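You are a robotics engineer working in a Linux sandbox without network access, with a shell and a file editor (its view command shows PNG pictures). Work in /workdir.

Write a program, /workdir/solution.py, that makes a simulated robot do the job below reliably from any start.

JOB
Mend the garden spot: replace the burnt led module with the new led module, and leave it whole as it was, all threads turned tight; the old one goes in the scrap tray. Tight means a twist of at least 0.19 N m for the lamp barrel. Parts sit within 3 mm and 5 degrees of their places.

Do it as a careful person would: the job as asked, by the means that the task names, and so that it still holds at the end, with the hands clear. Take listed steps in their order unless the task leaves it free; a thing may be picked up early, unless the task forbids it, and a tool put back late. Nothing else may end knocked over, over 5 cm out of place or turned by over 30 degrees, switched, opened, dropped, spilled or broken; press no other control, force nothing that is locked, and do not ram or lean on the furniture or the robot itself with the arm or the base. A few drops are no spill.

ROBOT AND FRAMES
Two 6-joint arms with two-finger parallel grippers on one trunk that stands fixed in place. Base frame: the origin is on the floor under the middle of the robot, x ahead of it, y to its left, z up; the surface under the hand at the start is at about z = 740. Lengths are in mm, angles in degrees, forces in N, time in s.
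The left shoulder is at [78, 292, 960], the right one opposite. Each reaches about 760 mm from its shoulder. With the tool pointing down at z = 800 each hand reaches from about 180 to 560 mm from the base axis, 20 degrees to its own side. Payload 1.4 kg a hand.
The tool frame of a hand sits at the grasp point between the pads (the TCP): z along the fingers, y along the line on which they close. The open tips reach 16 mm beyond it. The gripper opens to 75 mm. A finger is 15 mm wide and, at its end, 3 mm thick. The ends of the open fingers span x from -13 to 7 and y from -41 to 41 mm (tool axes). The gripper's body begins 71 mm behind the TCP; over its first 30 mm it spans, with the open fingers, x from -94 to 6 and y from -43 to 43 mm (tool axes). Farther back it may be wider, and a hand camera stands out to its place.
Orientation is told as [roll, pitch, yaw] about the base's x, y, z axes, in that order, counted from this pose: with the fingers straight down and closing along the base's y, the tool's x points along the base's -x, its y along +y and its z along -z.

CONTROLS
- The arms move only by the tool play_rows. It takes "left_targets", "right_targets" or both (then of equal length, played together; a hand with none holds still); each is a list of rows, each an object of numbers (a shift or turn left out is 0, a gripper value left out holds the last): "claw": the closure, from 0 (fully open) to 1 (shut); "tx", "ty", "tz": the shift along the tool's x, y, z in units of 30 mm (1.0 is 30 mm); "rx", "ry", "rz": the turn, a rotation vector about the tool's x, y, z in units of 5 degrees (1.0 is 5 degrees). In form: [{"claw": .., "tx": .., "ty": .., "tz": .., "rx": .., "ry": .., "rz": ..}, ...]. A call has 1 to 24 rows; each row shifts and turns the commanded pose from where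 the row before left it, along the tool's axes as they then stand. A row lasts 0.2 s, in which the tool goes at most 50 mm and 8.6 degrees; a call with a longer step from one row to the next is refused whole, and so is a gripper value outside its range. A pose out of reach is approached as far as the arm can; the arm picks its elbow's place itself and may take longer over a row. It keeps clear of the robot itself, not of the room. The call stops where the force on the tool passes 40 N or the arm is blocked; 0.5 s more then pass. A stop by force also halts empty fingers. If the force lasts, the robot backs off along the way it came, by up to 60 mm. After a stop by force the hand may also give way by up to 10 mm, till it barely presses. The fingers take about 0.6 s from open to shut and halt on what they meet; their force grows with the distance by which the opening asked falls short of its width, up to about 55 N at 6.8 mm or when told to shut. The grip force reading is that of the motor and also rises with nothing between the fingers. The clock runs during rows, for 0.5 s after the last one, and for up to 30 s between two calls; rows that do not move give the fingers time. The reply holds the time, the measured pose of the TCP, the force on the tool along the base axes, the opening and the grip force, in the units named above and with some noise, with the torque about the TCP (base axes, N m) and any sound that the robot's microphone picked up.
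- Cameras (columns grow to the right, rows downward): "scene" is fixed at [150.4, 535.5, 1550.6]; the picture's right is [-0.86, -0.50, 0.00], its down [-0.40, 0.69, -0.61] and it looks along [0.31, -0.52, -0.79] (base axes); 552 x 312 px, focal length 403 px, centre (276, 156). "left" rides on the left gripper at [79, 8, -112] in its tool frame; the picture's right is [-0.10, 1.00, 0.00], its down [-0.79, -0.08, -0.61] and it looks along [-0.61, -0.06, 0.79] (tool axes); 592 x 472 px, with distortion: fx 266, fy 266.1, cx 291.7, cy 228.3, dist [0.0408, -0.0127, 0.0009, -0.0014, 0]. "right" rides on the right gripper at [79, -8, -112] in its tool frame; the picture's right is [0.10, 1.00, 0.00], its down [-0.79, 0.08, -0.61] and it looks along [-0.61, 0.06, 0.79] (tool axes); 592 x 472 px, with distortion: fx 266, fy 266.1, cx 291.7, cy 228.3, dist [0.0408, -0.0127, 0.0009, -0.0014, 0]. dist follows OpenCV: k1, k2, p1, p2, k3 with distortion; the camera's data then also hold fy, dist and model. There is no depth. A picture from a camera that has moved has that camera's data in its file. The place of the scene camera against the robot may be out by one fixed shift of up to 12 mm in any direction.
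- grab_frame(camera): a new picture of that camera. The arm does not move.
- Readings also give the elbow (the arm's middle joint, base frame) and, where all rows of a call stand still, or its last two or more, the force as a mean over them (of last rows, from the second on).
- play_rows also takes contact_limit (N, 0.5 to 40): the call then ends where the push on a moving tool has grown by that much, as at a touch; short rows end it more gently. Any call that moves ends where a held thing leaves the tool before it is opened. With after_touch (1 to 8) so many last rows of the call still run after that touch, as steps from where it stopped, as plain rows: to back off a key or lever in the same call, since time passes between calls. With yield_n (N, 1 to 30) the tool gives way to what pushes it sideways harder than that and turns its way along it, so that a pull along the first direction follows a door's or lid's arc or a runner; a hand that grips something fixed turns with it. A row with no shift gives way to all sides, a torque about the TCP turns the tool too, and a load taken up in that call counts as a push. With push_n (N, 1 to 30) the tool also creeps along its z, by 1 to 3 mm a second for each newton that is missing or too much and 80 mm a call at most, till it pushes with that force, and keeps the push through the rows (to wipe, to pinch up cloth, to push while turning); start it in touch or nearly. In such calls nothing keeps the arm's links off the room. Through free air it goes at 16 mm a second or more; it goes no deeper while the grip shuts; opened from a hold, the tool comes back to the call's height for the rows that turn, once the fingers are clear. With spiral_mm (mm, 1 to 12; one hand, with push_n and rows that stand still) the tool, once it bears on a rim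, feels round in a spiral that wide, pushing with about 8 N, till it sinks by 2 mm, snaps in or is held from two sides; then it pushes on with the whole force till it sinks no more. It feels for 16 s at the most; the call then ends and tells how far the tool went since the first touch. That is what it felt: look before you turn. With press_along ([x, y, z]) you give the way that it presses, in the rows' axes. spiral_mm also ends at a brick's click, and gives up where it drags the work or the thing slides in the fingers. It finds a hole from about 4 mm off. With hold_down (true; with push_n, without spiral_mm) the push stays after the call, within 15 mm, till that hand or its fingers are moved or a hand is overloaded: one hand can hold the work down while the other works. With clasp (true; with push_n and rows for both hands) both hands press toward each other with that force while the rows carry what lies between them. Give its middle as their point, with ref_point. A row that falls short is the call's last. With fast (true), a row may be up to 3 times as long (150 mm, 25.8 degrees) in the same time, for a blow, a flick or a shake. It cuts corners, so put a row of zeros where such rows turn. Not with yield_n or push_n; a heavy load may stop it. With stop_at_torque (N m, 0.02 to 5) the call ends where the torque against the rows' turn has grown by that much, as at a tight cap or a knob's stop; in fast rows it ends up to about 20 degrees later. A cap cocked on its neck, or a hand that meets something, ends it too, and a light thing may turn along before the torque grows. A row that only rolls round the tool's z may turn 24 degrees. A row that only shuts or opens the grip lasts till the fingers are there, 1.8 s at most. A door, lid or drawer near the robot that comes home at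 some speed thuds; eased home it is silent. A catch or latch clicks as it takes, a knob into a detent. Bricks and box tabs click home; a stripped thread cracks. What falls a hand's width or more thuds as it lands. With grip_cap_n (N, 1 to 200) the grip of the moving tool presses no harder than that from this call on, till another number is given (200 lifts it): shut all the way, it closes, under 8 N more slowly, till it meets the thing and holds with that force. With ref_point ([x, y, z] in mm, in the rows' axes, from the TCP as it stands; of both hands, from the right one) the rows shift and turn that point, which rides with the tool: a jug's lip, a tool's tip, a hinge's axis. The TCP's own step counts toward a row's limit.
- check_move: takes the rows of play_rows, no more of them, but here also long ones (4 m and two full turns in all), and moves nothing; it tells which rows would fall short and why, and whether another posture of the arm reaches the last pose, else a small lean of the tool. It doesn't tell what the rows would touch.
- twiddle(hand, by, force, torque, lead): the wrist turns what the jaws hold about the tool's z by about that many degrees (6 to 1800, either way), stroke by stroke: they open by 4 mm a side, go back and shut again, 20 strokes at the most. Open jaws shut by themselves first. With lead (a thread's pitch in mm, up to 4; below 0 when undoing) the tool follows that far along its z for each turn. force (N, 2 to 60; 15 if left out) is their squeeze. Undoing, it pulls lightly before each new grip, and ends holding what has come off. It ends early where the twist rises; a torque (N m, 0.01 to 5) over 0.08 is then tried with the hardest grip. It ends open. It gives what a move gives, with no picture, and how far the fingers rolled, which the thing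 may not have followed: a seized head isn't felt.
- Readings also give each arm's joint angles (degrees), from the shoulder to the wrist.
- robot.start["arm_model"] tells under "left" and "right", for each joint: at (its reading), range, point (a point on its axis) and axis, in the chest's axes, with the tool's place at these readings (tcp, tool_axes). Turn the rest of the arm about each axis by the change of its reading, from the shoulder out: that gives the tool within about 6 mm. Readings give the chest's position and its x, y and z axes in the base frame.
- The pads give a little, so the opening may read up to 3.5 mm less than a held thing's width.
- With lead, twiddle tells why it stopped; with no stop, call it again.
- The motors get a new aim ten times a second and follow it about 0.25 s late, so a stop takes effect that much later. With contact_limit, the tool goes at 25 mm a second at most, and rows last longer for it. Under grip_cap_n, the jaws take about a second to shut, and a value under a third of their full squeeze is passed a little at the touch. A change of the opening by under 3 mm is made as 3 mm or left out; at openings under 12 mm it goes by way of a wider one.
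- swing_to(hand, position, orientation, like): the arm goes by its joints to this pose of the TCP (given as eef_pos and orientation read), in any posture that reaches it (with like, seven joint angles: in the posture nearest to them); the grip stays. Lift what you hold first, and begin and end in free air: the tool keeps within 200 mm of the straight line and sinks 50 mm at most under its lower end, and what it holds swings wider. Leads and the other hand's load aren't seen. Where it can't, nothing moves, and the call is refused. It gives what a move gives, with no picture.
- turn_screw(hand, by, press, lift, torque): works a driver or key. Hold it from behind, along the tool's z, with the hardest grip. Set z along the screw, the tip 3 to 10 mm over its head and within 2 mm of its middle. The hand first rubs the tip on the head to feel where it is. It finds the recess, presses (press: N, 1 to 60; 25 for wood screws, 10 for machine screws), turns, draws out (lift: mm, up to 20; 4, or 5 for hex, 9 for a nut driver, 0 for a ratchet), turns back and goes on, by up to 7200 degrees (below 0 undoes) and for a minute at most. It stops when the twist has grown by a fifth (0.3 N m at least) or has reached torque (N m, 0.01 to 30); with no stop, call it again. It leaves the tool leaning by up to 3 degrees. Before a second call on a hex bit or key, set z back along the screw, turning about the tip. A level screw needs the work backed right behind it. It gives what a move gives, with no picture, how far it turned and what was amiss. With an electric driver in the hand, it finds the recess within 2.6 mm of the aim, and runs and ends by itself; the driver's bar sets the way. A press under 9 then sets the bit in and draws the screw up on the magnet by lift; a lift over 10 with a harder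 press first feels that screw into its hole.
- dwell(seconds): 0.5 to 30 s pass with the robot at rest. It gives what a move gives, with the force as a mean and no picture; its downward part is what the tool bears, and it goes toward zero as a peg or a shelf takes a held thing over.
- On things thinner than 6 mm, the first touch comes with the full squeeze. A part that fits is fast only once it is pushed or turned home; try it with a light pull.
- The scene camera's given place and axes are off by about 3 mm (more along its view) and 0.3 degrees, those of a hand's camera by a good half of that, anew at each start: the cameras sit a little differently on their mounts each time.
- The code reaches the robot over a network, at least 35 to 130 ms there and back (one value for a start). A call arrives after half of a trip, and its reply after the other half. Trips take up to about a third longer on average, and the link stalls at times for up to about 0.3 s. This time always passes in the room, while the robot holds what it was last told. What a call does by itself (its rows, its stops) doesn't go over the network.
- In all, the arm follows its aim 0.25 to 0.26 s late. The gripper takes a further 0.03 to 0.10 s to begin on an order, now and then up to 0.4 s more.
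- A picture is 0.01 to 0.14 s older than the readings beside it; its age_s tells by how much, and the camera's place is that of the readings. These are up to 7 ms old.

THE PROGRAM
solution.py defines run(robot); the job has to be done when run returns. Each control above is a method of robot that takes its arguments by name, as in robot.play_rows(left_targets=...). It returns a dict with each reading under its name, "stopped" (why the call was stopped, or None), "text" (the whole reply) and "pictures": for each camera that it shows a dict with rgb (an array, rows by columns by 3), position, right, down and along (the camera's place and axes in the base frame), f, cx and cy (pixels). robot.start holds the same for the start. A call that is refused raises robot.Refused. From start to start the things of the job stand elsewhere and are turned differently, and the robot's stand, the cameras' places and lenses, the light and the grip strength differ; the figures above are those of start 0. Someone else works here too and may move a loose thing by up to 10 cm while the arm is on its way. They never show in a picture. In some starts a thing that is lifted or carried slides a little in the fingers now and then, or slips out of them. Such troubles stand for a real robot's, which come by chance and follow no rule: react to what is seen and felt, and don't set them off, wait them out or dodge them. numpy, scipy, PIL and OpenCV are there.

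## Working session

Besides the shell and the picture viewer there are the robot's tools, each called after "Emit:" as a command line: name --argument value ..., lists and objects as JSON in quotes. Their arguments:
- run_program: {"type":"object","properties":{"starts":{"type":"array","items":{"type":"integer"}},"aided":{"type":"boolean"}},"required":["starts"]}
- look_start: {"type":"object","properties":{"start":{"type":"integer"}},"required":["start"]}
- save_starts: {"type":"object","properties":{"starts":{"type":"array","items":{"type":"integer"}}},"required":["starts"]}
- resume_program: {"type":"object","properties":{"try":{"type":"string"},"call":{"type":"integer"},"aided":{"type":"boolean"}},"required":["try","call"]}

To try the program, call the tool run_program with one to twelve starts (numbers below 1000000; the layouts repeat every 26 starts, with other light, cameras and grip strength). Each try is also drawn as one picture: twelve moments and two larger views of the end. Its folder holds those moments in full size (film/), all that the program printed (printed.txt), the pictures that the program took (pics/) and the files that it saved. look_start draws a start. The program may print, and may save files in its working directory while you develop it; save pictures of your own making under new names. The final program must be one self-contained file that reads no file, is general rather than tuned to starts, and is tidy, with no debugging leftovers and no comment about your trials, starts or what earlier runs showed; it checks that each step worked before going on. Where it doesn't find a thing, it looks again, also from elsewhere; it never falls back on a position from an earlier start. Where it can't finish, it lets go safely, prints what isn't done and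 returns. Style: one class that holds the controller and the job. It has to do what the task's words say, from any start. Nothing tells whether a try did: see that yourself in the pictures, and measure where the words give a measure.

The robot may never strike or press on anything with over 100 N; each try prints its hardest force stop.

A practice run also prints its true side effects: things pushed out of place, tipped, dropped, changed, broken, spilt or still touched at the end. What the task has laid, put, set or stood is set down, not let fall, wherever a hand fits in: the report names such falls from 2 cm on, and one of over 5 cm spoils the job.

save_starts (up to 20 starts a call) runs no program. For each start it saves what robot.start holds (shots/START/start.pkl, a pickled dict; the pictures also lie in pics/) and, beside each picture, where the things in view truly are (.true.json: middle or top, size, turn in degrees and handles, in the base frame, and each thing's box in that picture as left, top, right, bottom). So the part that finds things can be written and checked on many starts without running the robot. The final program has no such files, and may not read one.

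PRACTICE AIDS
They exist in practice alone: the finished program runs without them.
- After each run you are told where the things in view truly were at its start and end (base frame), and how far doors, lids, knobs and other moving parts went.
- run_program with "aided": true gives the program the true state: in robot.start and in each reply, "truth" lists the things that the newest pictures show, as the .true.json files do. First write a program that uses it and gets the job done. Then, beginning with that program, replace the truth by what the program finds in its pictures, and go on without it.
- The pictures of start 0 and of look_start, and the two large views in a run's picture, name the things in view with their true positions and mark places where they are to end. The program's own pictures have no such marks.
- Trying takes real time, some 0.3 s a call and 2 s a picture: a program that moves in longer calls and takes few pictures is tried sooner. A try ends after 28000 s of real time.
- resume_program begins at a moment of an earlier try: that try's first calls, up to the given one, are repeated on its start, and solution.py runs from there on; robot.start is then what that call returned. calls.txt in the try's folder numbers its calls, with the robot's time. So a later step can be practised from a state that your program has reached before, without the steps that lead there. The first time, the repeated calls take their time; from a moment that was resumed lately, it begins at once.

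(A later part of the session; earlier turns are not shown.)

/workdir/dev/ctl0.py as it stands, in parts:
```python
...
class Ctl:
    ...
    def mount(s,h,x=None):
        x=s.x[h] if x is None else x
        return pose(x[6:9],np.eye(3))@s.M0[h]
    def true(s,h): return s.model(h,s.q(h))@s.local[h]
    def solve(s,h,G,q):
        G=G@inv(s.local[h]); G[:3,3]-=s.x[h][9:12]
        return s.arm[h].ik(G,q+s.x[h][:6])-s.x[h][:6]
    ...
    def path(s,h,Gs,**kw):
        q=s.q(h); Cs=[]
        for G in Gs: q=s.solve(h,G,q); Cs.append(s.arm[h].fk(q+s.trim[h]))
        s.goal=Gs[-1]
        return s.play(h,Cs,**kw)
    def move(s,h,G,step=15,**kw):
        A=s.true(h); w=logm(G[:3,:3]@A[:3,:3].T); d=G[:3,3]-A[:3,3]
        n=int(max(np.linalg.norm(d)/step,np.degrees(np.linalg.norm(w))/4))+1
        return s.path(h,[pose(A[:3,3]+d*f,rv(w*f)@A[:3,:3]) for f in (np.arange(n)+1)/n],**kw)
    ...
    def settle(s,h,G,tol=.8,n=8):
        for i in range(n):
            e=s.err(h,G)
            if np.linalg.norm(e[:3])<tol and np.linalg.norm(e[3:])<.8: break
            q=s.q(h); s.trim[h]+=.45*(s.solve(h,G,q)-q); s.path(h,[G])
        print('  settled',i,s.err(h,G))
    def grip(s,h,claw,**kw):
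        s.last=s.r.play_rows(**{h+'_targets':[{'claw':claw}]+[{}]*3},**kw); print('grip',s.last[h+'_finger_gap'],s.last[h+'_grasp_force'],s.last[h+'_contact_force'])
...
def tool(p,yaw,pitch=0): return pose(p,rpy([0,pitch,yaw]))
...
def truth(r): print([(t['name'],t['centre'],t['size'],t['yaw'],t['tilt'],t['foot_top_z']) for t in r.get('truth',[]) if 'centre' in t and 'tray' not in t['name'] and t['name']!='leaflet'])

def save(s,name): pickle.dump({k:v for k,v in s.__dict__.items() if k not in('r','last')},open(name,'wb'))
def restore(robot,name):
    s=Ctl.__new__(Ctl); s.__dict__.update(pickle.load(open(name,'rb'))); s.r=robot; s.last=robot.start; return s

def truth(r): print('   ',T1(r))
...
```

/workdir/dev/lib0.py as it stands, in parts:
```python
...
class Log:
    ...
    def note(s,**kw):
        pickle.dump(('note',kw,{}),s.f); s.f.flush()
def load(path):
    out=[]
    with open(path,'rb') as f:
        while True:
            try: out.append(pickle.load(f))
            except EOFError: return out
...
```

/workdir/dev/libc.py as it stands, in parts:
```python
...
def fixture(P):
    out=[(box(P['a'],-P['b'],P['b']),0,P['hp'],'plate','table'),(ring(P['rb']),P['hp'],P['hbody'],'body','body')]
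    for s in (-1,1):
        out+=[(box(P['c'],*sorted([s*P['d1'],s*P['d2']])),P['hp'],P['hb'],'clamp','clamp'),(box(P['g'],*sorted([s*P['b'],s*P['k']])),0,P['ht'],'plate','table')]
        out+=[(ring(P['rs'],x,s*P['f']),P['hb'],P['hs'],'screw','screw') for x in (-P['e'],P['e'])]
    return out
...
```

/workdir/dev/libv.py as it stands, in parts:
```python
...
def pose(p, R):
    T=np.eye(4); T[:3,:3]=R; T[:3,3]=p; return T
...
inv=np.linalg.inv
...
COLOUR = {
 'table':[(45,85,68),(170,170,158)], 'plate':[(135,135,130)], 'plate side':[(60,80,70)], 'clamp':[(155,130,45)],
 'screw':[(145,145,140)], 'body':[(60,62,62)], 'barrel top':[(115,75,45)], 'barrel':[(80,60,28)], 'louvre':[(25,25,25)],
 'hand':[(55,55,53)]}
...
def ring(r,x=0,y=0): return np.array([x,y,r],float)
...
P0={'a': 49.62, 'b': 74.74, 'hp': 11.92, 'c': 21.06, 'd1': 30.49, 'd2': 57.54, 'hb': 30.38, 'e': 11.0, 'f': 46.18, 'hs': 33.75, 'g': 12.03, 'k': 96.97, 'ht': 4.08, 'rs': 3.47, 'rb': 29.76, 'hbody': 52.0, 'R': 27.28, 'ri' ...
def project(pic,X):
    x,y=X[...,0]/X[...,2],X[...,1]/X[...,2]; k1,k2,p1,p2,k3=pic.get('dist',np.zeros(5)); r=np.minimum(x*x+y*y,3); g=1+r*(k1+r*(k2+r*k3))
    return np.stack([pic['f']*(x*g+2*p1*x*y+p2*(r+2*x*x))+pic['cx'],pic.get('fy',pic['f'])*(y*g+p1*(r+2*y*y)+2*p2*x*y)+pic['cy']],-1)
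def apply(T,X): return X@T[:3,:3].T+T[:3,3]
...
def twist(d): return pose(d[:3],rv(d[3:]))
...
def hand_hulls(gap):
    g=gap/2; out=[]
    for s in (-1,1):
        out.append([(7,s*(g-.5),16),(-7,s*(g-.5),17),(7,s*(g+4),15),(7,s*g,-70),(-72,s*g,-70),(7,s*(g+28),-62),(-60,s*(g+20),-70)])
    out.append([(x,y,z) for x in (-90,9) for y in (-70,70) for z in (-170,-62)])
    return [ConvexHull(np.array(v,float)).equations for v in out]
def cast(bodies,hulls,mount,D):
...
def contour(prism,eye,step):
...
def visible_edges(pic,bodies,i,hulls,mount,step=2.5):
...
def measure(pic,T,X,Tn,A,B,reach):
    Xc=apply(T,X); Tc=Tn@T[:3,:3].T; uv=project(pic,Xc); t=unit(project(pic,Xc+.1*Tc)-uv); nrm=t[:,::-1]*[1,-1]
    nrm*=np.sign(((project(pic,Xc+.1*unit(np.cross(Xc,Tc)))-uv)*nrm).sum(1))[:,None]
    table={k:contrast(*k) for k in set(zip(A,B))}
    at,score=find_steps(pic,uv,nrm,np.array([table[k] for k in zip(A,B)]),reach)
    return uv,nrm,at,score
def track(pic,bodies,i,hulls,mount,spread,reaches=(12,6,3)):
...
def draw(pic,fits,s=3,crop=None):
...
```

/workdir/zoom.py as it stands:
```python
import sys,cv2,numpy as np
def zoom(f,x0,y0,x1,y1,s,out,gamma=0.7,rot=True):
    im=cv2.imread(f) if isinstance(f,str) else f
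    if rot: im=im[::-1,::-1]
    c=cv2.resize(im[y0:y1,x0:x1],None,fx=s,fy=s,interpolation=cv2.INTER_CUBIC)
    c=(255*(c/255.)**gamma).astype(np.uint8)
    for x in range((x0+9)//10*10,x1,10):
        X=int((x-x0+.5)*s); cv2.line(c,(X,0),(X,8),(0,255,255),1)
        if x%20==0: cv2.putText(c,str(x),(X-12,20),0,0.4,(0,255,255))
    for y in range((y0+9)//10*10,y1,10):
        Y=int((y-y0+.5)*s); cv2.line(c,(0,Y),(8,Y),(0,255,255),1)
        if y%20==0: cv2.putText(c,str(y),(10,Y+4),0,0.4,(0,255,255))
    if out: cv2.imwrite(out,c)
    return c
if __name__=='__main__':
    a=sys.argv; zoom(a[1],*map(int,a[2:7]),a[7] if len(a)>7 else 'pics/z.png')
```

View /workdir/pics/z.png

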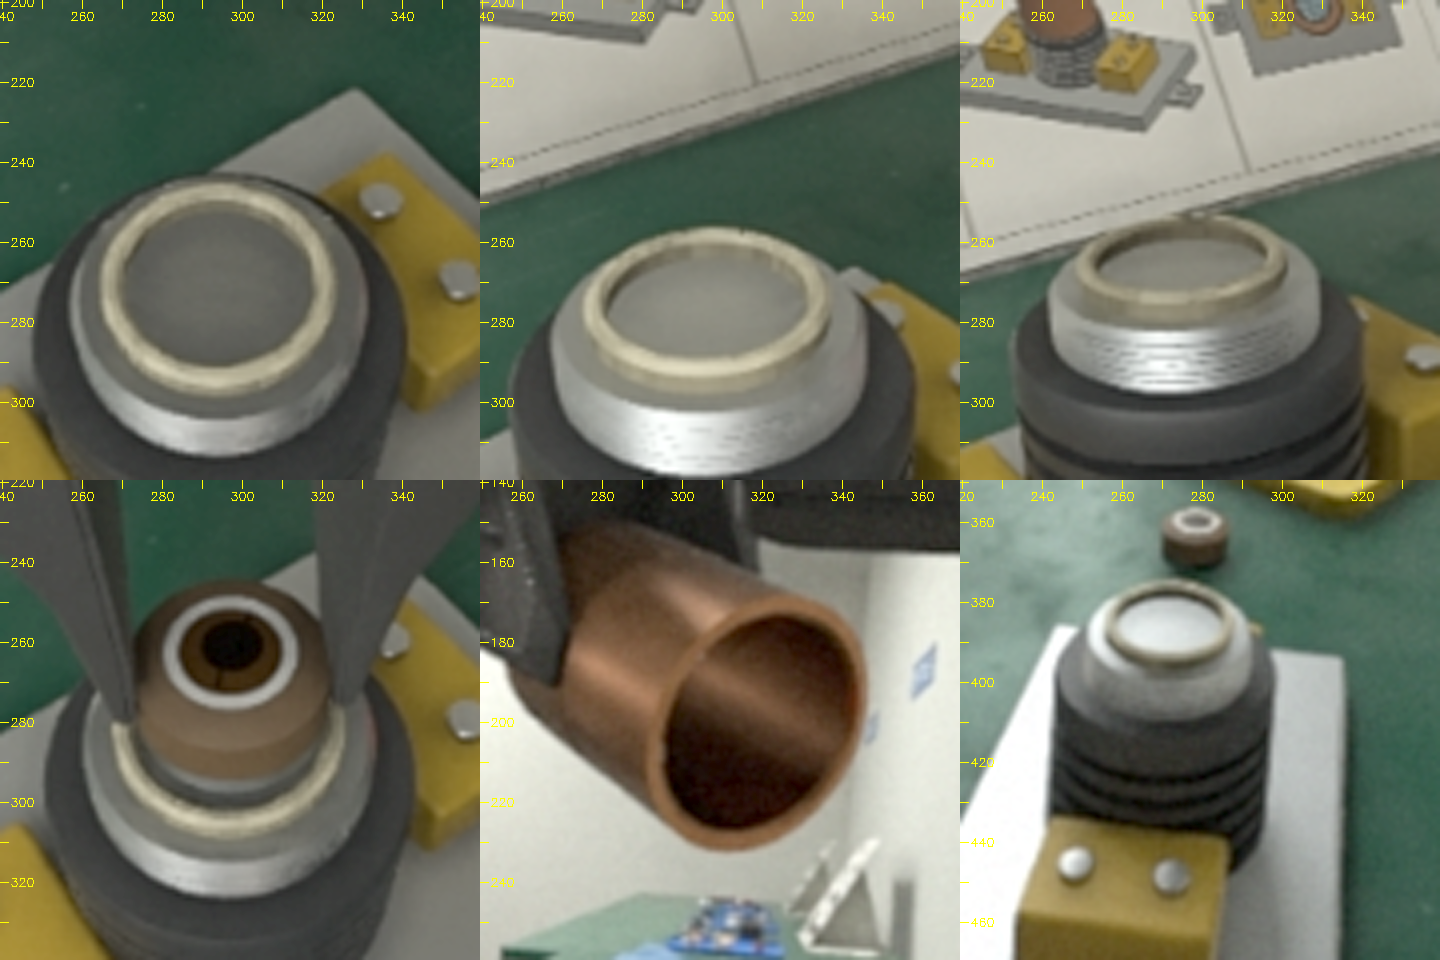

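```bash
cd /workdir; python - <<'E'
import json,glob
for f in sorted(glob.glob('shots/3/pics/*.true.json')):
    d=json.load(open(f)); 
    for t in (d if isinstance(d,list) else d['things']): print(f[-20:],t)
    break
E
sed -n 195,215p runs/013_start3/calls.txt; tail -30 runs/013_start3/printed.txt | cut -c1-260
```

```text
s/000_left.true.json {'name': 'led module', 'centre': [443.0, 356.0, 751.0], 'size': [28.0, 28.0, 14.0], 'yaw': -121.0, 'tilt': 0, 'foot_top_z': [744.0, 758.0], 'box': [405, 162, 427, 181]}
s/000_left.true.json {'name': 'honeycomb louvre', 'centre': [410.0, 93.0, 852.0], 'size': [43.0, 43.0, 12.0], 'yaw': -90.0, 'tilt': 0, 'foot_top_z': [846.0, 858.0], 'box': [230, 215, 255, 235]}
s/000_left.true.json {'name': 'lamp barrel', 'centre': [410.0, 93.0, 827.0], 'size': [54.0, 54.0, 70.0], 'yaw': -90.0, 'tilt': 0, 'foot_top_z': [792.0, 862.0], 'box': [226, 180, 265, 240]}
s/000_left.true.json {'name': 'scrap tray', 'top': [380.0, -137.0, 744.0], 'size': [134.0, 114.0], 'yaw': -79.0}
s/000_left.true.json {'name': 'scrap tray', 'centre': [380.0, -137.0, 754.0], 'size': [140.0, 120.0, 28.0], 'yaw': -79.0, 'tilt': 0, 'foot_top_z': [740.0, 768.0], 'box': [33, 137, 165, 228]}
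s/000_left.true.json {'name': 'spares tray', 'centre': [443.0, 356.0, 747.0], 'size': [120.0, 110.0, 14.0], 'yaw': -121.0, 'tilt': 0, 'foot_top_z': [740.0, 754.0], 'box': [367, 126, 470, 207]}
s/000_left.true.json {'name': 'leaflet', 'centre': [655.0, 68.0, 873.0], 'size': [420.0, 193.0, 265.0], 'yaw': -93.0, 'tilt': 0, 'foot_top_z': [740.0, 1005.0], 'box': [144, 232, 379, 426]}
195 286.2 s grab_frame
196 290.1 s play_rows
197 291.2 s play_rows
198 291.3 s grab_frame
199 295.2 s play_rows
200 296.2 s play_rows
201 296.4 s grab_frame
202 299.2 s play_rows
203 300.3 s play_rows
204 300.4 s grab_frame
205 301.7 s play_rows
206 304.6 s play_rows
207 306.4 s play_rows
208 307.2 s play_rows
209 308.1 s play_rows
210 308.9 s play_rows
211 309.8 s play_rows
212 310.6 s play_rows
213 311.5 s play_rows
214 312.3 s play_rows
215 315.2 s play_rows
  settled 7 [-0.31  0.14  0.37  0.09  0.09 -0.08]
grip 38.6 0.0 [-0.6, 0.5, 0.6]
grip 26.6 14.4 [2.7, -2.1, 1.2]
    module[443, 356, 751] t0 y-121| reflector[302, 74, 759] t0 y-90| lens[302, 74, 782] t0 y-90| louvre[302, 74, 792] t0 y-90| barrel[308, 212, 775] t0 y-75| burnt[410, 93, 807] t0 y-86|
254.1 [409.9, 100.4, 828.0] F [0.3, -0.3, -1.1] T [0.0, -0.01, 0.05] 26.6 14.3 None []
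    module[443, 356, 751] t0 y-121| reflector[302, 74, 759] t0 y-90| lens[302, 74, 782] t0 y-90| louvre[302, 74, 792] t0 y-90| barrel[308, 212, 775] t0 y-75| burnt[410, 93, 810] t0 y-86|
255.6 [409.4, 100.7, 834.8] F [0.4, 0.4, -0.1] T [-0.01, -0.01, 0.0] 26.6 14.0 None []
    module[443, 356, 751] t0 y-121| reflector[302, 74, 759] t0 y-90| lens[302, 74, 782] t0 y-90| louvre[302, 74, 792] t0 y-90| barrel[308, 212, 775] t0 y-75| burnt[409, 93, 816] t0 y-86|
257.6 [410.1, 100.4, 850.6] F [0.5, -0.2, -0.3] T [-0.02, 0.01, 0.03] 26.6 14.7 None []
    module[443, 356, 751] t0 y-121| reflector[302, 74, 759] t0 y-90| lens[302, 74, 782] t0 y-90| louvre[302, 74, 792] t0 y-90| barrel[308, 212, 775] t0 y-75| burnt[409, 93, 832] t0 y-86|
  settled 7 [0.16 0.43 1.61 0.08 0.09 0.02]
saved at 25
270.8 [395.2, 244.8, 764.7] F [-0.5, 0.1, 0.3] T [-0.02, 0.0, 0.03] 26.6 13.7 None []
grip 44.6 0.1 [0.6, 0.5, 1.4]
    module[443, 356, 751] t0 y-121| reflector[302, 74, 759] t0 y-90| lens[302, 74, 782] t0 y-90| louvre[302, 74, 792] t0 y-90| barrel[308, 212, 775] t0 y-75| burnt[397, 243, 747] t0 y-86|
grip 74.6 0.0 [-1.0, -0.3, -1.1]
see 35 left 414 0.97 [386.03 103.99 873.39] surprise [ 0.38 -1.35  0.97] [-0.08 -0.14 -0.23]
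see 38 left 375 0.91 [405.55  93.64 827.12] surprise [-0.71 -0.82 -0.22] [ 0.12  0.12 -0.12]
see 41 left 333 0.89 [404.38  95.28 820.53] surprise [ 0.3  -0.08  0.45] [-0.14 -0.15 -0.22]
see 44 left 347 0.9 [408.03  95.59 827.36] surprise [ 0.42  0.13 -0.54] [-0.   -0.17  0.1 ]
see 47 left 288 0.82 [380.4  109.85 824.13] surprise [1.3  1.22 0.44] [0.18 0.3  0.11]
see 50 left 412 0.94 [405.63  93.85 853.55] surprise [-1.59 -1.31  0.31] [0.13 0.02 0.03]
saved at 50
  settled 7 [-0.56 -0.14  0.17 -0.01 -0.1  -0.4 ]
grip 53.8 16.5 [-0.3, -0.2, -0.2]
```

```bash
cd /workdir; cat > dev/e8.py <<'E'
import sys; sys.path.insert(0,'/workdir/dev'); from libc import *
def run(robot):
    robot=Log(robot); s=restore(robot,'/workdir/runs/013_start3/s4.pkl'); O=s.O[:3,3]; h='left'; fx=fixture(P0)
    def shot(tag):
        r=robot.grab_frame(camera=h); robot.note(kind='shot',tag=tag,G=s.true(h),M=s.mount(h),gap=s.last['left_finger_gap']); truth(r)
    N=np.array([443,356,740.]); B=np.array([397,243,740.])
    s.move(h,tool(O+[0,0,140],-30))
    for P,d,yaw,pit in [(B,[0,0,100],0,0),(B,[0,0,30],0,0),(B,[0,0,30],0,-25),(N,[0,0,100],0,0),(N,[0,0,30],0,-25),(N,[0,0,40],0,0),(N,[0,0,25],0,0)]:
        s.move(h,tool(P+d+[0,0,40],yaw,pit)); s.move(h,tool(P+d,yaw,pit)); shot('free')
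    s.settle(h,s.goal); s.grip(h,.5); s.grip(h,1,grip_cap_n=20); shot('grip')
    s.move(h,tool(N+[0,0,110],0)); shot('held'); s.move(h,tool(O+[0,0,110],-30)); s.settle(h,s.goal); s.see(h,fx)
    s.move(h,tool(O+[0,0,90],-30)); s.settle(h,s.goal); s.see(h,fx); shot('held'); save(s,'s6.pkl'); print('saved at',robot.n)
E
cp dev/e8.py solution.py
```

```text
(no output)
```

Emit:
resume_program --try "runs/013_start3" --call 204 --aided true

```text
start 3: the program ran to its end; ended at 352 s after 46 calls; force stops 0; side effects: spot led is still touched; picture: runs/014_start3/film.png
truly, at the start (base frame, mm): led module middle [443.0, 356.0, 751.0], turned -121.0 degrees; honeycomb louvre middle [410.0, 93.0, 852.0], turned -90.0 degrees; lamp barrel middle [410.0, 93.0, 827.0], turned -90.0 degrees; scrap tray top [380.0, -137.0, 744.0], turned -79.0 degrees; scrap tray middle [380.0, -137.0, 754.0], turned -79.0 degrees; spares tray middle [443.0, 356.0, 747.0], turned -121.0 degrees; leaflet middle [655.0, 68.0, 873.0], turned -93.0 degrees
truly, at the end (base frame, mm): led module middle [413.0, 92.0, 819.0], turned -151.0 degrees; beam reflector middle [302.0, 74.0, 759.0], turned -90.0 degrees; daylight lens middle [302.0, 74.0, 782.0], turned -90.0 degrees; honeycomb louvre middle [302.0, 74.0, 792.0], turned -90.0 degrees; lamp barrel middle [308.0, 212.0, 775.0], turned -75.0 degrees; burnt led module middle [397.0, 243.0, 747.0], turned -86.0 degrees; scrap tray top [380.0, -137.0, 744.0], turned -79.0 degrees; leaflet middle [655.0, 68.0, 873.0], turned -93.0 degrees; scrap tray middle [380.0, -137.0, 754.0], turned -79.0 degrees; spares tray middle [443.0, 356.0, 747.0], turned -121.0 degrees
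    module[443, 356, 751] t0 y-121| reflector[302, 74, 759] t0 y-90| lens[302, 74, 782] t0 y-90| louvre[302, 74, 792] t0 y-90| barrel[308, 212, 775] t0 y-75| burnt[397, 243, 747] t0 y-86|
    module[443, 356, 751] t0 y-121| reflector[302, 74, 759] t0 y-90| lens[302, 74, 782] t0 y-90| louvre[302, 74, 792] t0 y-90| barrel[308, 212, 775] t0 y-75| burnt[397, 243, 747] t0 y-86|
    module[443, 356, 751] t0 y-121| reflector[302, 74, 759] t0 y-90| lens[302, 74, 782] t0 y-90| louvre[302, 74, 792] t0 y-90| barrel[308, 212, 775] t0 y-75| burnt[397, 243, 747] t0 y-86|
    module[443, 356, 751] t0 y-121| reflector[302, 74, 759] t0 y-90| lens[302, 74, 782] t0 y-90| louvre[302, 74, 792] t0 y-90| barrel[308, 212, 775] t0 y-75| burnt[397, 243, 747] t0 y-86|
    module[443, 356, 751] t0 y-121| reflector[302, 74, 759] t0 y-90| lens[302, 74, 782] t0 y-90| louvre[302, 74, 792] t0 y-90| barrel[308, 212, 775] t0 y-75| burnt[397, 243, 747] t0 y-86|
    module[443, 356, 751] t0 y-121| reflector[302, 74, 759] t0 y-90| lens[302, 74, 782] t0 y-90| louvre[302, 74, 792] t0 y-90| barrel[308, 212, 775] t0 y-75| burnt[397, 243, 747] t0 y-86|
    module[443, 356, 751] t0 y-121| reflector[302, 74, 759] t0 y-90| lens[302, 74, 782] t0 y-90| louvre[302, 74, 792] t0 y-90| barrel[308, 212, 775] t0 y-75| burnt[397, 243, 747] t0 y-86|
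  settled 3 [ 0.43 -0.55  0.09  0.04  0.1  -0.3 ]
grip 37.7 0.1 [0.7, 0.1, -0.2]
grip 27.1 16.0 [0.4, 0.2, -0.1]
    module[443, 356, 751] t0 y-121| reflector[302, 74, 759] t0 y-90| lens[302, 74, 782] t0 y-90| louvre[302, 74, 792] t0 y-90| barrel[308, 212, 775] t0 y-75| burnt[397, 243, 747] t0 y-86|
    module[445, 356, 834] t0 y-121| reflector[302, 74, 759] t0 y-90| lens[302, 74, 782] t0 y-90| louvre[302, 74, 792] t0 y-90| barrel[308, 212, 775] t0 y-75| burnt[397, 243, 747] t0 y-86|
  settled 7 [-0.54  0.48 -0.26  0.1   0.14  0.19]
see 40 left 367 0.9 [408.6   94.04 848.64] surprise [-0.86  0.55 -1.1 ] [-0.09 -0.   -0.08]
  settled 3 [ 0.38 -0.27 -0.6  -0.03  0.04  0.  ]
see 45 left 348 0.9 [411.13  92.71 830.38] surprise [ 0.75 -0.01  0.98] [-0.11 -0.11  0.14]
    module[413, 92, 819] t1 y-151| reflector[302, 74, 759] t0 y-90| lens[302, 74, 782] t0 y-90| louvre[302, 74, 792] t0 y-90| barrel[308, 212, 775] t0 y-75| burnt[397, 243, 747] t0 y-86|
saved at 46
```

```bash
cd /workdir; ls runs/014_start3/pics | grep png | tr '\n' ' '; cat > /tmp/z.py <<'E'
import sys,glob; sys.path.insert(0,'/workdir')
from zoom import *
F=sorted(glob.glob('runs/014_start3/pics/*left.png'))
a=[zoom(F[i],245,225,355,335,3,None,gamma=.85) for i in (1,2,4,5,6,7,8,10)]
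cv2.imwrite('pics/z.png',np.vstack([np.hstack(a[:4]),np.hstack(a[4:])]))
E
python /tmp/z.py
```

```text
241_left.png 245_left.png 248_left.png 251_left.png 255_left.png 258_left.png 261_left.png 264_left.png 271_left.png 273_left.png 283_left.png 289_left.png 290_left.png 
```

View /workdir/pics/z.png

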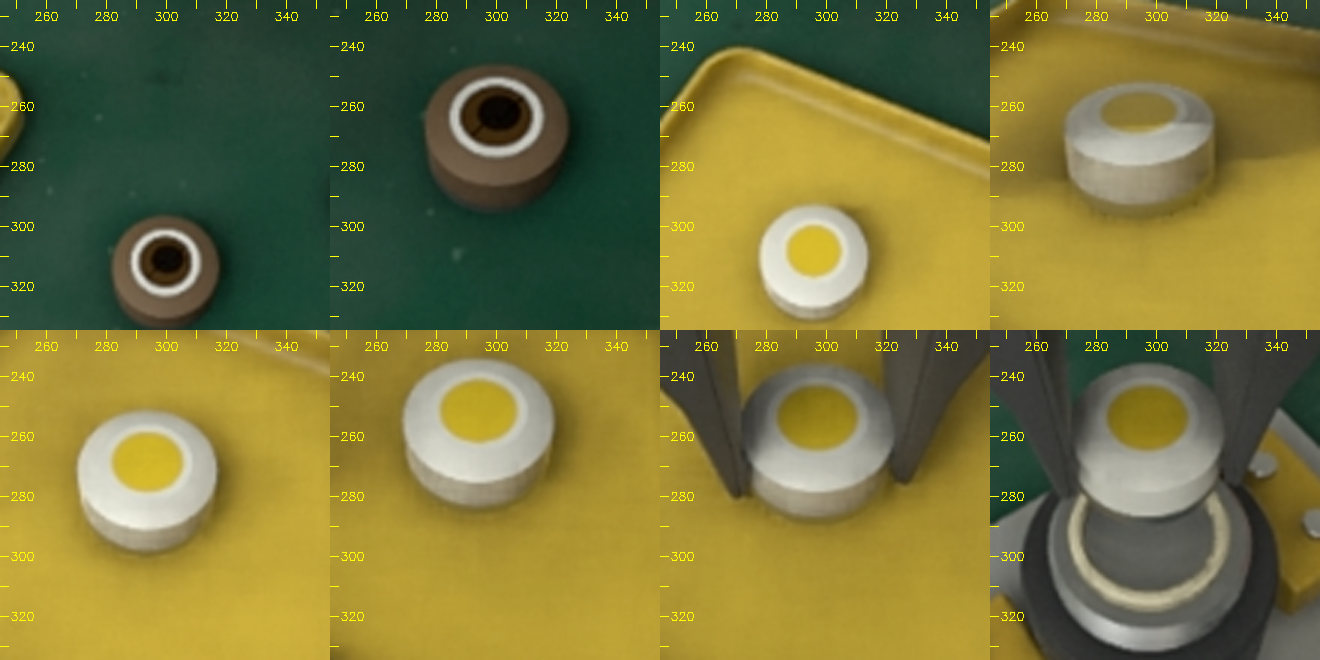

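```bash
cd /workdir; cat dev/a5.py; cat > /tmp/z.py <<'E'
import sys,glob; sys.path.insert(0,'/workdir')
from zoom import *
F=['runs/011_start3/pics/'+f for f in sorted(__import__('os').listdir('runs/011_start3/pics')) if f.endswith('left.png')]
print(F[-8:]); G=sorted(glob.glob('runs/012_start3/pics/*left.png')); print(G)
a=[zoom(f,220,180,380,340,2,None,gamma=.75) for f in [F[-3],F[-2],F[-1],G[1],G[4],G[5],F[-10],F[-6]]]
cv2.imwrite('pics/z.png',np.vstack([np.hstack(a[:4]),np.hstack(a[4:])]))
E
python /tmp/z.py
```

```text
from libv import *
D=pickle.load(open('fit7.pkl','rb')); P=dict(P0); Ts=[d[1] for d in D]
model=lambda P: fixture(P)+barrel(P)
names=[k for k in P if k not in('zk','hbody','zc')]
def allX(P,T): 
    eye=inv(T)[:3,3]; return np.vstack([contour(p,eye,2.5)[0] for p in model(P)])
for it in range(5):
    rows=[];rhs=[];n=len(names)
    P={k:v+1e-4*np.pi for k,v in P.items()}
    for k,(p,_,M,gap,R,h) in enumerate(D):
        f=track(p,[(Ts[k],model(P))],0,hand_hulls(gap),M,[20,20,20,.1,.1,.1],(3,3)); T=Ts[k]=f['T']
        X,Tn,A,B,idx=visible_edges(p,[(T,model(P))],0,hand_hulls(gap),M)
        uv,nrm,at,sc=measure(p,T,X,Tn,A,B,3); w=sc*np.exp(-.5*(at/1.5)**2); j=w.argmax(1); z=at[np.arange(len(j)),j]; w=w.max(1); w=np.sqrt(w/(w+.15)/(1+(z/.7)**2))
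        J=np.zeros((len(X),n+6*len(D)))
        for a,nm in enumerate(names):
            Q=dict(P);Q[nm]+=1e-6; J[:,a]=((project(p,apply(T,allX(Q,T)[idx]))-uv)*nrm).sum(1)/1e-6
        for a in range(6):
            e=np.zeros(6);e[a]=1e-6; J[:,n+6*k+a]=((project(p,apply(T@twist(e),X))-uv)*nrm).sum(1)/1e-6
        rows.append(J*w[:,None]); rhs.append(z*w)
    J=np.vstack(rows);z=np.concatenate(rhs); H=J.T@J+1e-3*np.eye(J.shape[1]); x=np.linalg.solve(H,J.T@z)
    for a,nm in enumerate(names): P[nm]+=x[a]
    for k in range(len(D)): Ts[k]=Ts[k]@twist(x[n+6*k:][:6])
    print(np.std(z),{k:round(float(v),2) for k,v in P.items()})
print(dict(zip(names,(np.sqrt(np.diag(inv(H))[:n])*.4).round(2).tolist())))
L=load('../runs/007_start3/log.pkl'); O=pose([410,93,740.],np.eye(3))
from scipy.optimize import least_squares
arm=Arm(L[0][2],'left'); obs=[(arm.ik(d[4],arm.q0),O@inv(T),d[2]) for d,T in zip(D,Ts) if d[5]=='left']
def res(x):
    out=[]
    for q,C,M in obs:
        G=arm.fk(q+x[:6])@pose(x[6:9],np.eye(3))@M; G[:3,3]+=x[9:12]; C=C.copy(); C[:3,3]=O[:3,3]+(C[:3,3]-O[:3,3])*(1+x[12])
        E=inv(G@inv(M))@C@inv(M); out.append(np.r_[E[:3,3],np.degrees(logm(E[:3,:3]))*3])
    return np.array(out)
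s=least_squares(lambda x:np.r_[res(x).ravel(),x[6:9]/3,x[9:12]/10],np.zeros(13)); print(np.degrees(s.x[:6]),s.x[6:12],s.x[12]*100); print(res(s.x)/[1,1,1,3,3,3])
['runs/011_start3/pics/109_left.png', 'runs/011_start3/pics/111_left.png', 'runs/011_start3/pics/113_left.png', 'runs/011_start3/pics/119_left.png', 'runs/011_start3/pics/123_left.png', 'runs/011_start3/pics/125_left.png', 'runs/011_start3/pics/127_left.png', 'runs/011_start3/pics/129_left.png']
['runs/012_start3/pics/130_left.png', 'runs/012_start3/pics/141_left.png', 'runs/012_start3/pics/148_left.png', 'runs/012_start3/pics/150_left.png', 'runs/012_start3/pics/152_left.png', 'runs/012_start3/pics/154_left.png', 'runs/012_start3/pics/156_left.png', 'runs/012_start3/pics/160_left.png', 'runs/012_start3/pics/164_left.png', 'runs/012_start3/pics/168_left.png', 'runs/012_start3/pics/170_left.png', 'runs/012_start3/pics/172_left.png', 'runs/012_start3/pics/174_left.png', 'runs/012_start3/pics/176_left.png', 'runs/012_start3/pics/177_left.png', 'runs/012_start3/pics/187_left.png', 'runs/012_start3/pics/189_left.png', 'runs/012_start3/pics/192_left.png', 'runs/012_start3/pics/194_left.png', 'runs/012_start3/pics/199_left.png', 'runs/012_start3/pics/205_left.png', 'runs/012_start3/pics/208_left.png', 'runs/012_start3/pics/211_left.png', 'runs/012_start3/pics/215_left.png', 'runs/012_start3/pics/217_left.png', 'runs/012_start3/pics/220_left.png']
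```

View /workdir/pics/z.png

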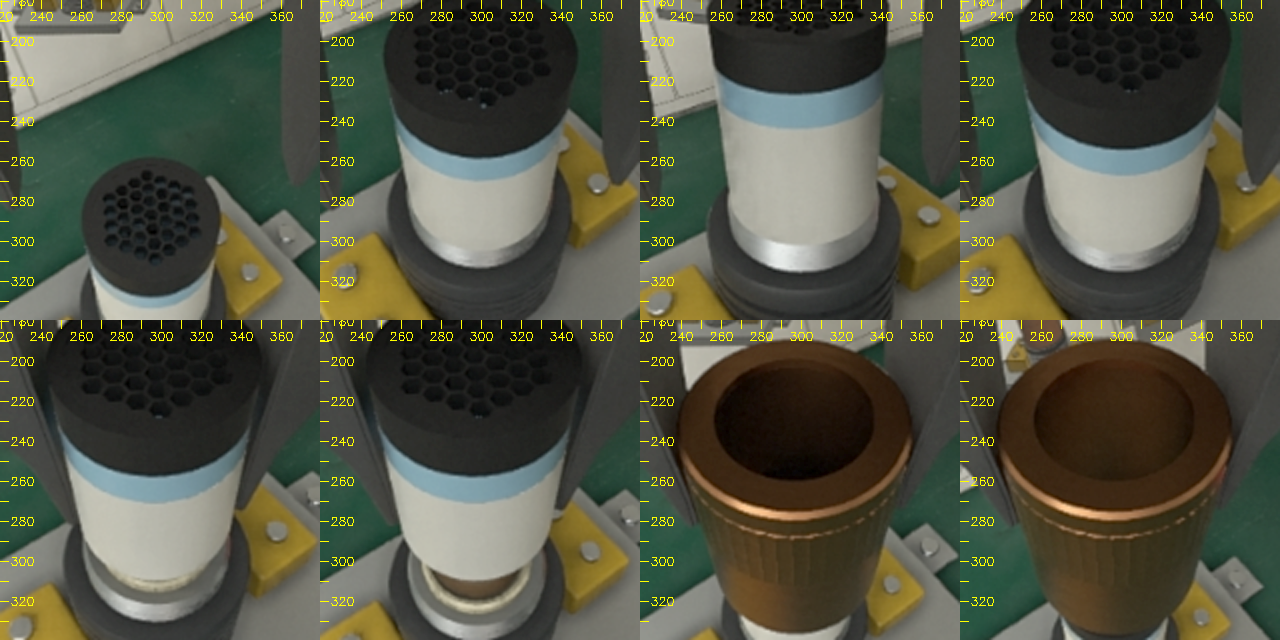

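```bash
cd /workdir/dev; cat > b1.py <<'E'
from libv import *
O=pose([410,93,740.],np.eye(3))
def shots(run):
    L=load('../runs/%s/log.pkl'%run); out=[]
    for i,(n,kw,r) in enumerate(L):
        if n=='note' and kw['kind']=='see': out.append((L[i-1][2]['pictures'][kw['h']],kw['T'],kw['M'],kw['gap']))
    return out
A=shots('011_start3'); B=shots('012_start3'); C=shots('013_start3'); Dd=shots('014_start3')
print(len(A),len(B),len(C),len(Dd))
COLOUR.update({'neck':[(150,150,148)],'neck top':[(110,110,105)],'ring':[(185,175,145)],'reflector':[(150,150,140)],'lens':[(85,115,130)],'old':[(95,70,50)],'old ring':[(170,170,170)],'old core':[(50,30,12)],'new':[(170,170,160)],'phosphor':[(170,145,30)]})
P=dict(P0,rn=22.5,zn=60,rr=17.5,zr=63.3,rst=21.5,z1=97,z2=106,z3=118,rl=14,zl=70.5,r1=9,r2=7,zl1=73.5,rq=14.7)
def neck(P): return [(ring(P['rn']),P['hbody'],P['zn'],'neck top','neck'),(ring(P['rr']),P['zn'],P['zr'],'ring','ring')]
def stack(P): return [(ring(P['rst']),60,P['z1'],'reflector','reflector'),(ring(P['rst']),P['z1'],P['z2'],'lens','lens'),(ring(P['rst']),P['z2'],P['z3'],'louvre','louvre')]
def old(P): return [(ring(P['rl']),60,P['zl'],'old','old'),(ring(P['r1']),P['zl1']-.1,P['zl1'],'old ring','old ring'),(ring(P['r2']),73.9,74,'old core','old core')]
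m_stack=lambda P:fixture(P)+neck(P)+stack(P); m_old=lambda P:fixture(P)+neck(P)+old(P); m_emp=lambda P:fixture(P)+neck(P)+[(ring(P['rq']),P['zr'],P['zr']+.01,'neck top','neck top')]
D=[(d,m_stack) for d in A[-4:]+B[:1]]+[(d,m_old) for d in B[2:7]]+[(d,m_emp) for d in C]
Ts=[d[0][1] for d in D]
names=['rb','hbody','rn','zn','rr','zr','rst','z1','z2','z3','rl','zl','r1','r2','zl1']
def allX(model,P,T): 
    eye=inv(T)[:3,3]; return np.vstack([contour(p,eye,2.5)[0] for p in model(P)])
for it in range(4):
    rows=[];rhs=[];n=len(names)
    P={k:v+1e-4*np.pi*(1+i/50) for i,(k,v) in enumerate(P.items())}
    for k,((p,_,M,gap),model) in enumerate(D):
        f=track(p,[(Ts[k],model(P))],0,hand_hulls(gap),M,[20,20,20,.1,.1,.1],(3,3)); T=Ts[k]=f['T']
        X,Tn,A_,B_,idx=visible_edges(p,[(T,model(P))],0,hand_hulls(gap),M)
        uv,nrm,at,sc=measure(p,T,X,Tn,A_,B_,3); w=sc*np.exp(-.5*(at/1.5)**2); j=w.argmax(1); z=at[np.arange(len(j)),j]; w=w.max(1); w=np.sqrt(w/(w+.15)/(1+(z/.7)**2))
        J=np.zeros((len(X),n+6*len(D)))
        for a,nm in enumerate(names):
            Q=dict(P);Q[nm]+=1e-6; J[:,a]=((project(p,apply(T,allX(model,Q,T)[idx]))-uv)*nrm).sum(1)/1e-6
        for a in range(6):
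            e=np.zeros(6);e[a]=1e-6; J[:,n+6*k+a]=((project(p,apply(T@twist(e),X))-uv)*nrm).sum(1)/1e-6
        rows.append(J*w[:,None]); rhs.append(z*w)
    J=np.vstack(rows);z=np.concatenate(rhs); H=J.T@J+1e-3*np.eye(J.shape[1]); x=np.linalg.solve(H,J.T@z)
    for a,nm in enumerate(names): P[nm]+=x[a]
    for k in range(len(D)): Ts[k]=Ts[k]@twist(x[n+6*k:][:6])
    print(np.std(z),{k:round(float(P[k]),2) for k in names})
print(dict(zip(names,(np.sqrt(np.diag(inv(H))[:n])*.4).round(2).tolist())))
ims=[]; col={}
for k,((p,_,M,gap),model) in enumerate(D):
    f=track(p,[(Ts[k],model(P))],0,hand_hulls(gap),M,[20,20,20,.1,.1,.1],(3,))
    if k in(2,3,6,7,11,12): ims.append(draw(p,[f],3,(220,190,380,340)))
    v,u=np.mgrid[0:472:2,0:592:2]; uv=np.c_[u.ravel(),v.ravel()].astype(float)
    K=np.array([[p['f'],0,p['cx']],[0,p['fy'],p['cy']],[0,0,1]]); xy=cv2.undistortPoints(uv[:,None],K,np.array(p['dist']))[:,0]
    _,_,mat=cast([(Ts[k],model(P))],hand_hulls(gap),M,np.c_[xy,np.ones(len(xy))])
    for m in set(mat): col.setdefault(m,[]).append(p['rgb'][::2,::2].reshape(-1,3)[mat==m])
for m in col: print(m,np.percentile(np.vstack(col[m]),[20,50,80],axis=0).tolist())
cv2.imwrite('../pics/z.png',np.vstack([np.hstack(ims[:3]),np.hstack(ims[3:])]))
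E
python b1.py
```

```text
12 13 6 2
0.2974137442700756 {'rb': 29.78, 'hbody': 50.85, 'rn': 22.25, 'zn': 60.45, 'rr': 17.42, 'zr': 63.44, 'rst': 21.45, 'z1': 97.84, 'z2': 106.94, 'z3': 118.74, 'rl': 14.67, 'zl': 70.5, 'r1': 9.04, 'r2': 6.88, 'zl1': 74.87}
0.27379268350081165 {'rb': 29.77, 'hbody': 50.63, 'rn': 22.11, 'zn': 60.91, 'rr': 17.39, 'zr': 63.51, 'rst': 21.44, 'z1': 98.04, 'z2': 107.14, 'z3': 118.89, 'rl': 14.92, 'zl': 70.84, 'r1': 9.1, 'r2': 6.88, 'zl1': 75.44}
0.2684702489864611 {'rb': 29.77, 'hbody': 50.54, 'rn': 22.06, 'zn': 61.22, 'rr': 17.39, 'zr': 63.51, 'rst': 21.44, 'z1': 98.11, 'z2': 107.2, 'z3': 118.93, 'rl': 15.04, 'zl': 71.09, 'r1': 9.12, 'r2': 6.88, 'zl1': 75.6}
0.2663074926014297 {'rb': 29.77, 'hbody': 50.51, 'rn': 22.04, 'zn': 61.39, 'rr': 17.39, 'zr': 63.5, 'rst': 21.44, 'z1': 98.12, 'z2': 107.22, 'z3': 118.93, 'rl': 15.1, 'zl': 71.3, 'r1': 9.13, 'r2': 6.88, 'zl1': 75.64}
{'rb': 0.01, 'hbody': 0.04, 'rn': 0.02, 'zn': 0.05, 'rr': 0.02, 'zr': 0.06, 'rst': 0.02, 'z1': 0.08, 'z2': 0.08, 'z3': 0.06, 'rl': 0.05, 'zl': 0.15, 'r1': 0.03, 'r2': 12.65, 'zl1': 0.07}
louvre [[9.0, 10.0, 9.0], [17.0, 18.0, 16.0], [25.0, 25.0, 23.0]]
neck top [[64.0, 64.0, 56.0], [75.0, 75.0, 66.0], [99.0, 98.0, 85.0]]
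reflector [[132.0, 132.0, 119.0], [156.0, 156.0, 143.0], [165.0, 165.0, 151.0]]
hand [[37.0, 38.0, 35.0], [50.0, 52.0, 48.0], [135.0, 133.0, 119.0]]
plate [[86.0, 86.0, 77.0], [101.0, 101.0, 93.0], [120.0, 121.0, 112.0]]
clamp [[89.0, 72.0, 21.0], [124.0, 99.0, 28.0], [148.0, 118.0, 33.0]]
screw [[87.0, 83.0, 64.0], [98.0, 94.0, 81.0], [113.0, 107.0, 94.40000000000009]]
neck [[80.0, 80.0, 75.0], [120.0, 122.0, 115.0], [173.0, 176.0, 171.0]]
lens [[78.0, 100.0, 104.20000000000002], [98.0, 128.5, 138.0], [110.0, 140.0, 150.0]]
body [[25.0, 26.0, 24.0], [31.0, 32.0, 30.0], [38.0, 39.0, 36.0]]
table [[22.0, 42.0, 32.0], [29.0, 53.0, 40.0], [111.0, 71.0, 54.0]]
ring [[115.0, 109.0, 87.0], [140.0, 134.0, 107.0], [164.0, 158.0, 128.0]]
old ring [[31.0, 21.0, 5.400000000000006], [56.0, 46.0, 34.0], [156.0, 153.60000000000002, 143.0]]
old [[54.0, 44.0, 29.0], [70.0, 56.0, 38.0], [84.0, 67.0, 48.0]]
```

View /workdir/pics/z.png

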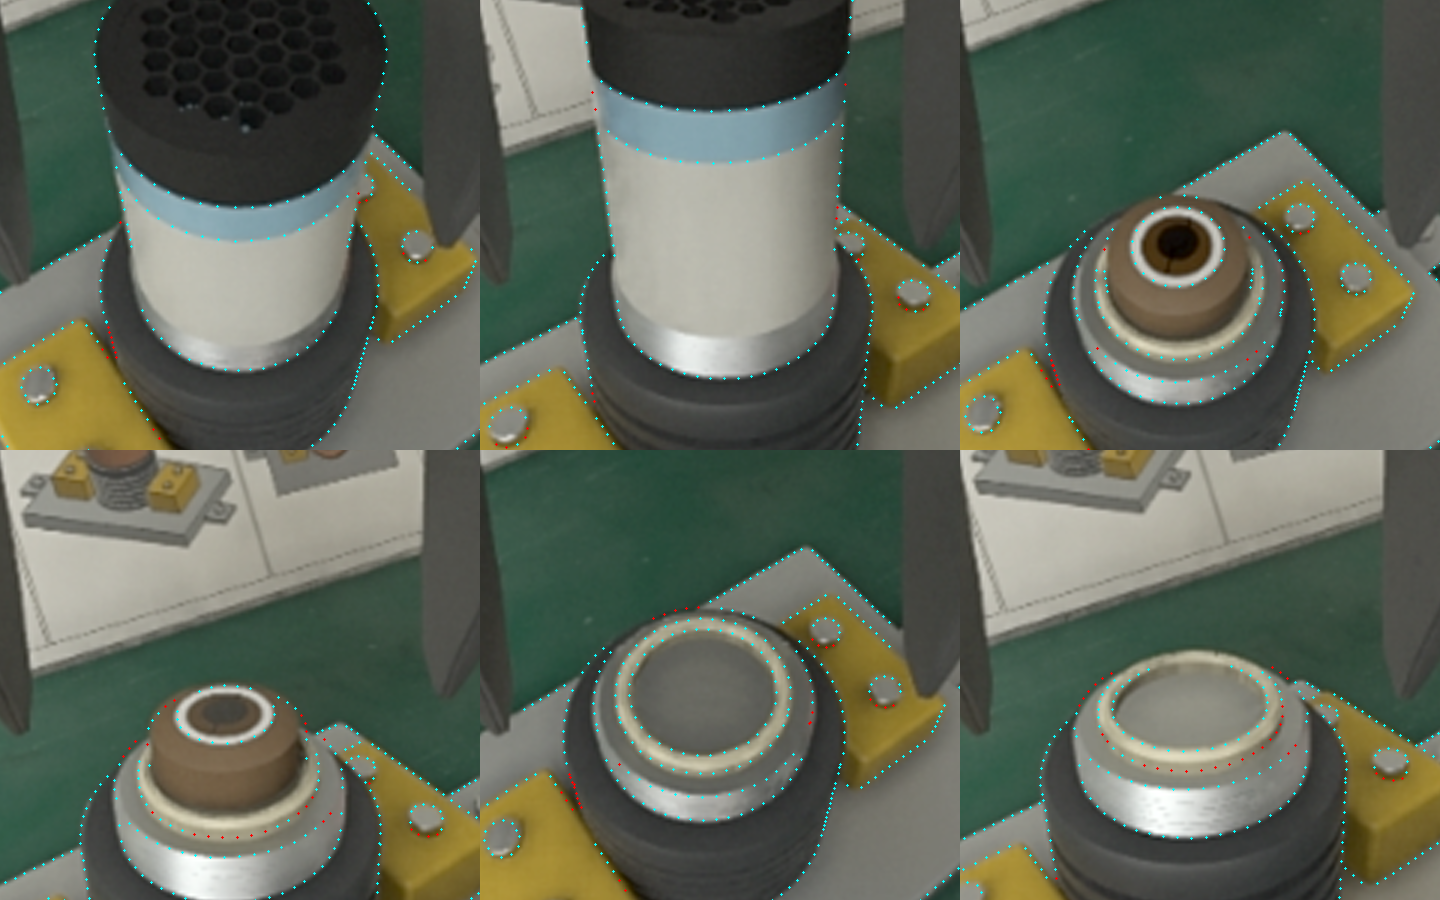

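```bash
cd /workdir; cat > /tmp/z.py <<'E'
import sys,glob; sys.path.insert(0,'/workdir')
from zoom import *
P='runs/013_start3/pics/'
a=[zoom(P+'236_left.png',150,130,290,300,4,None,gamma=.6),zoom(P+'236_left.png',330,130,470,300,4,None,gamma=.6)]
cv2.imwrite('pics/z.png',np.hstack(a))
E
python /tmp/z.py
```

```text
(no output)
```

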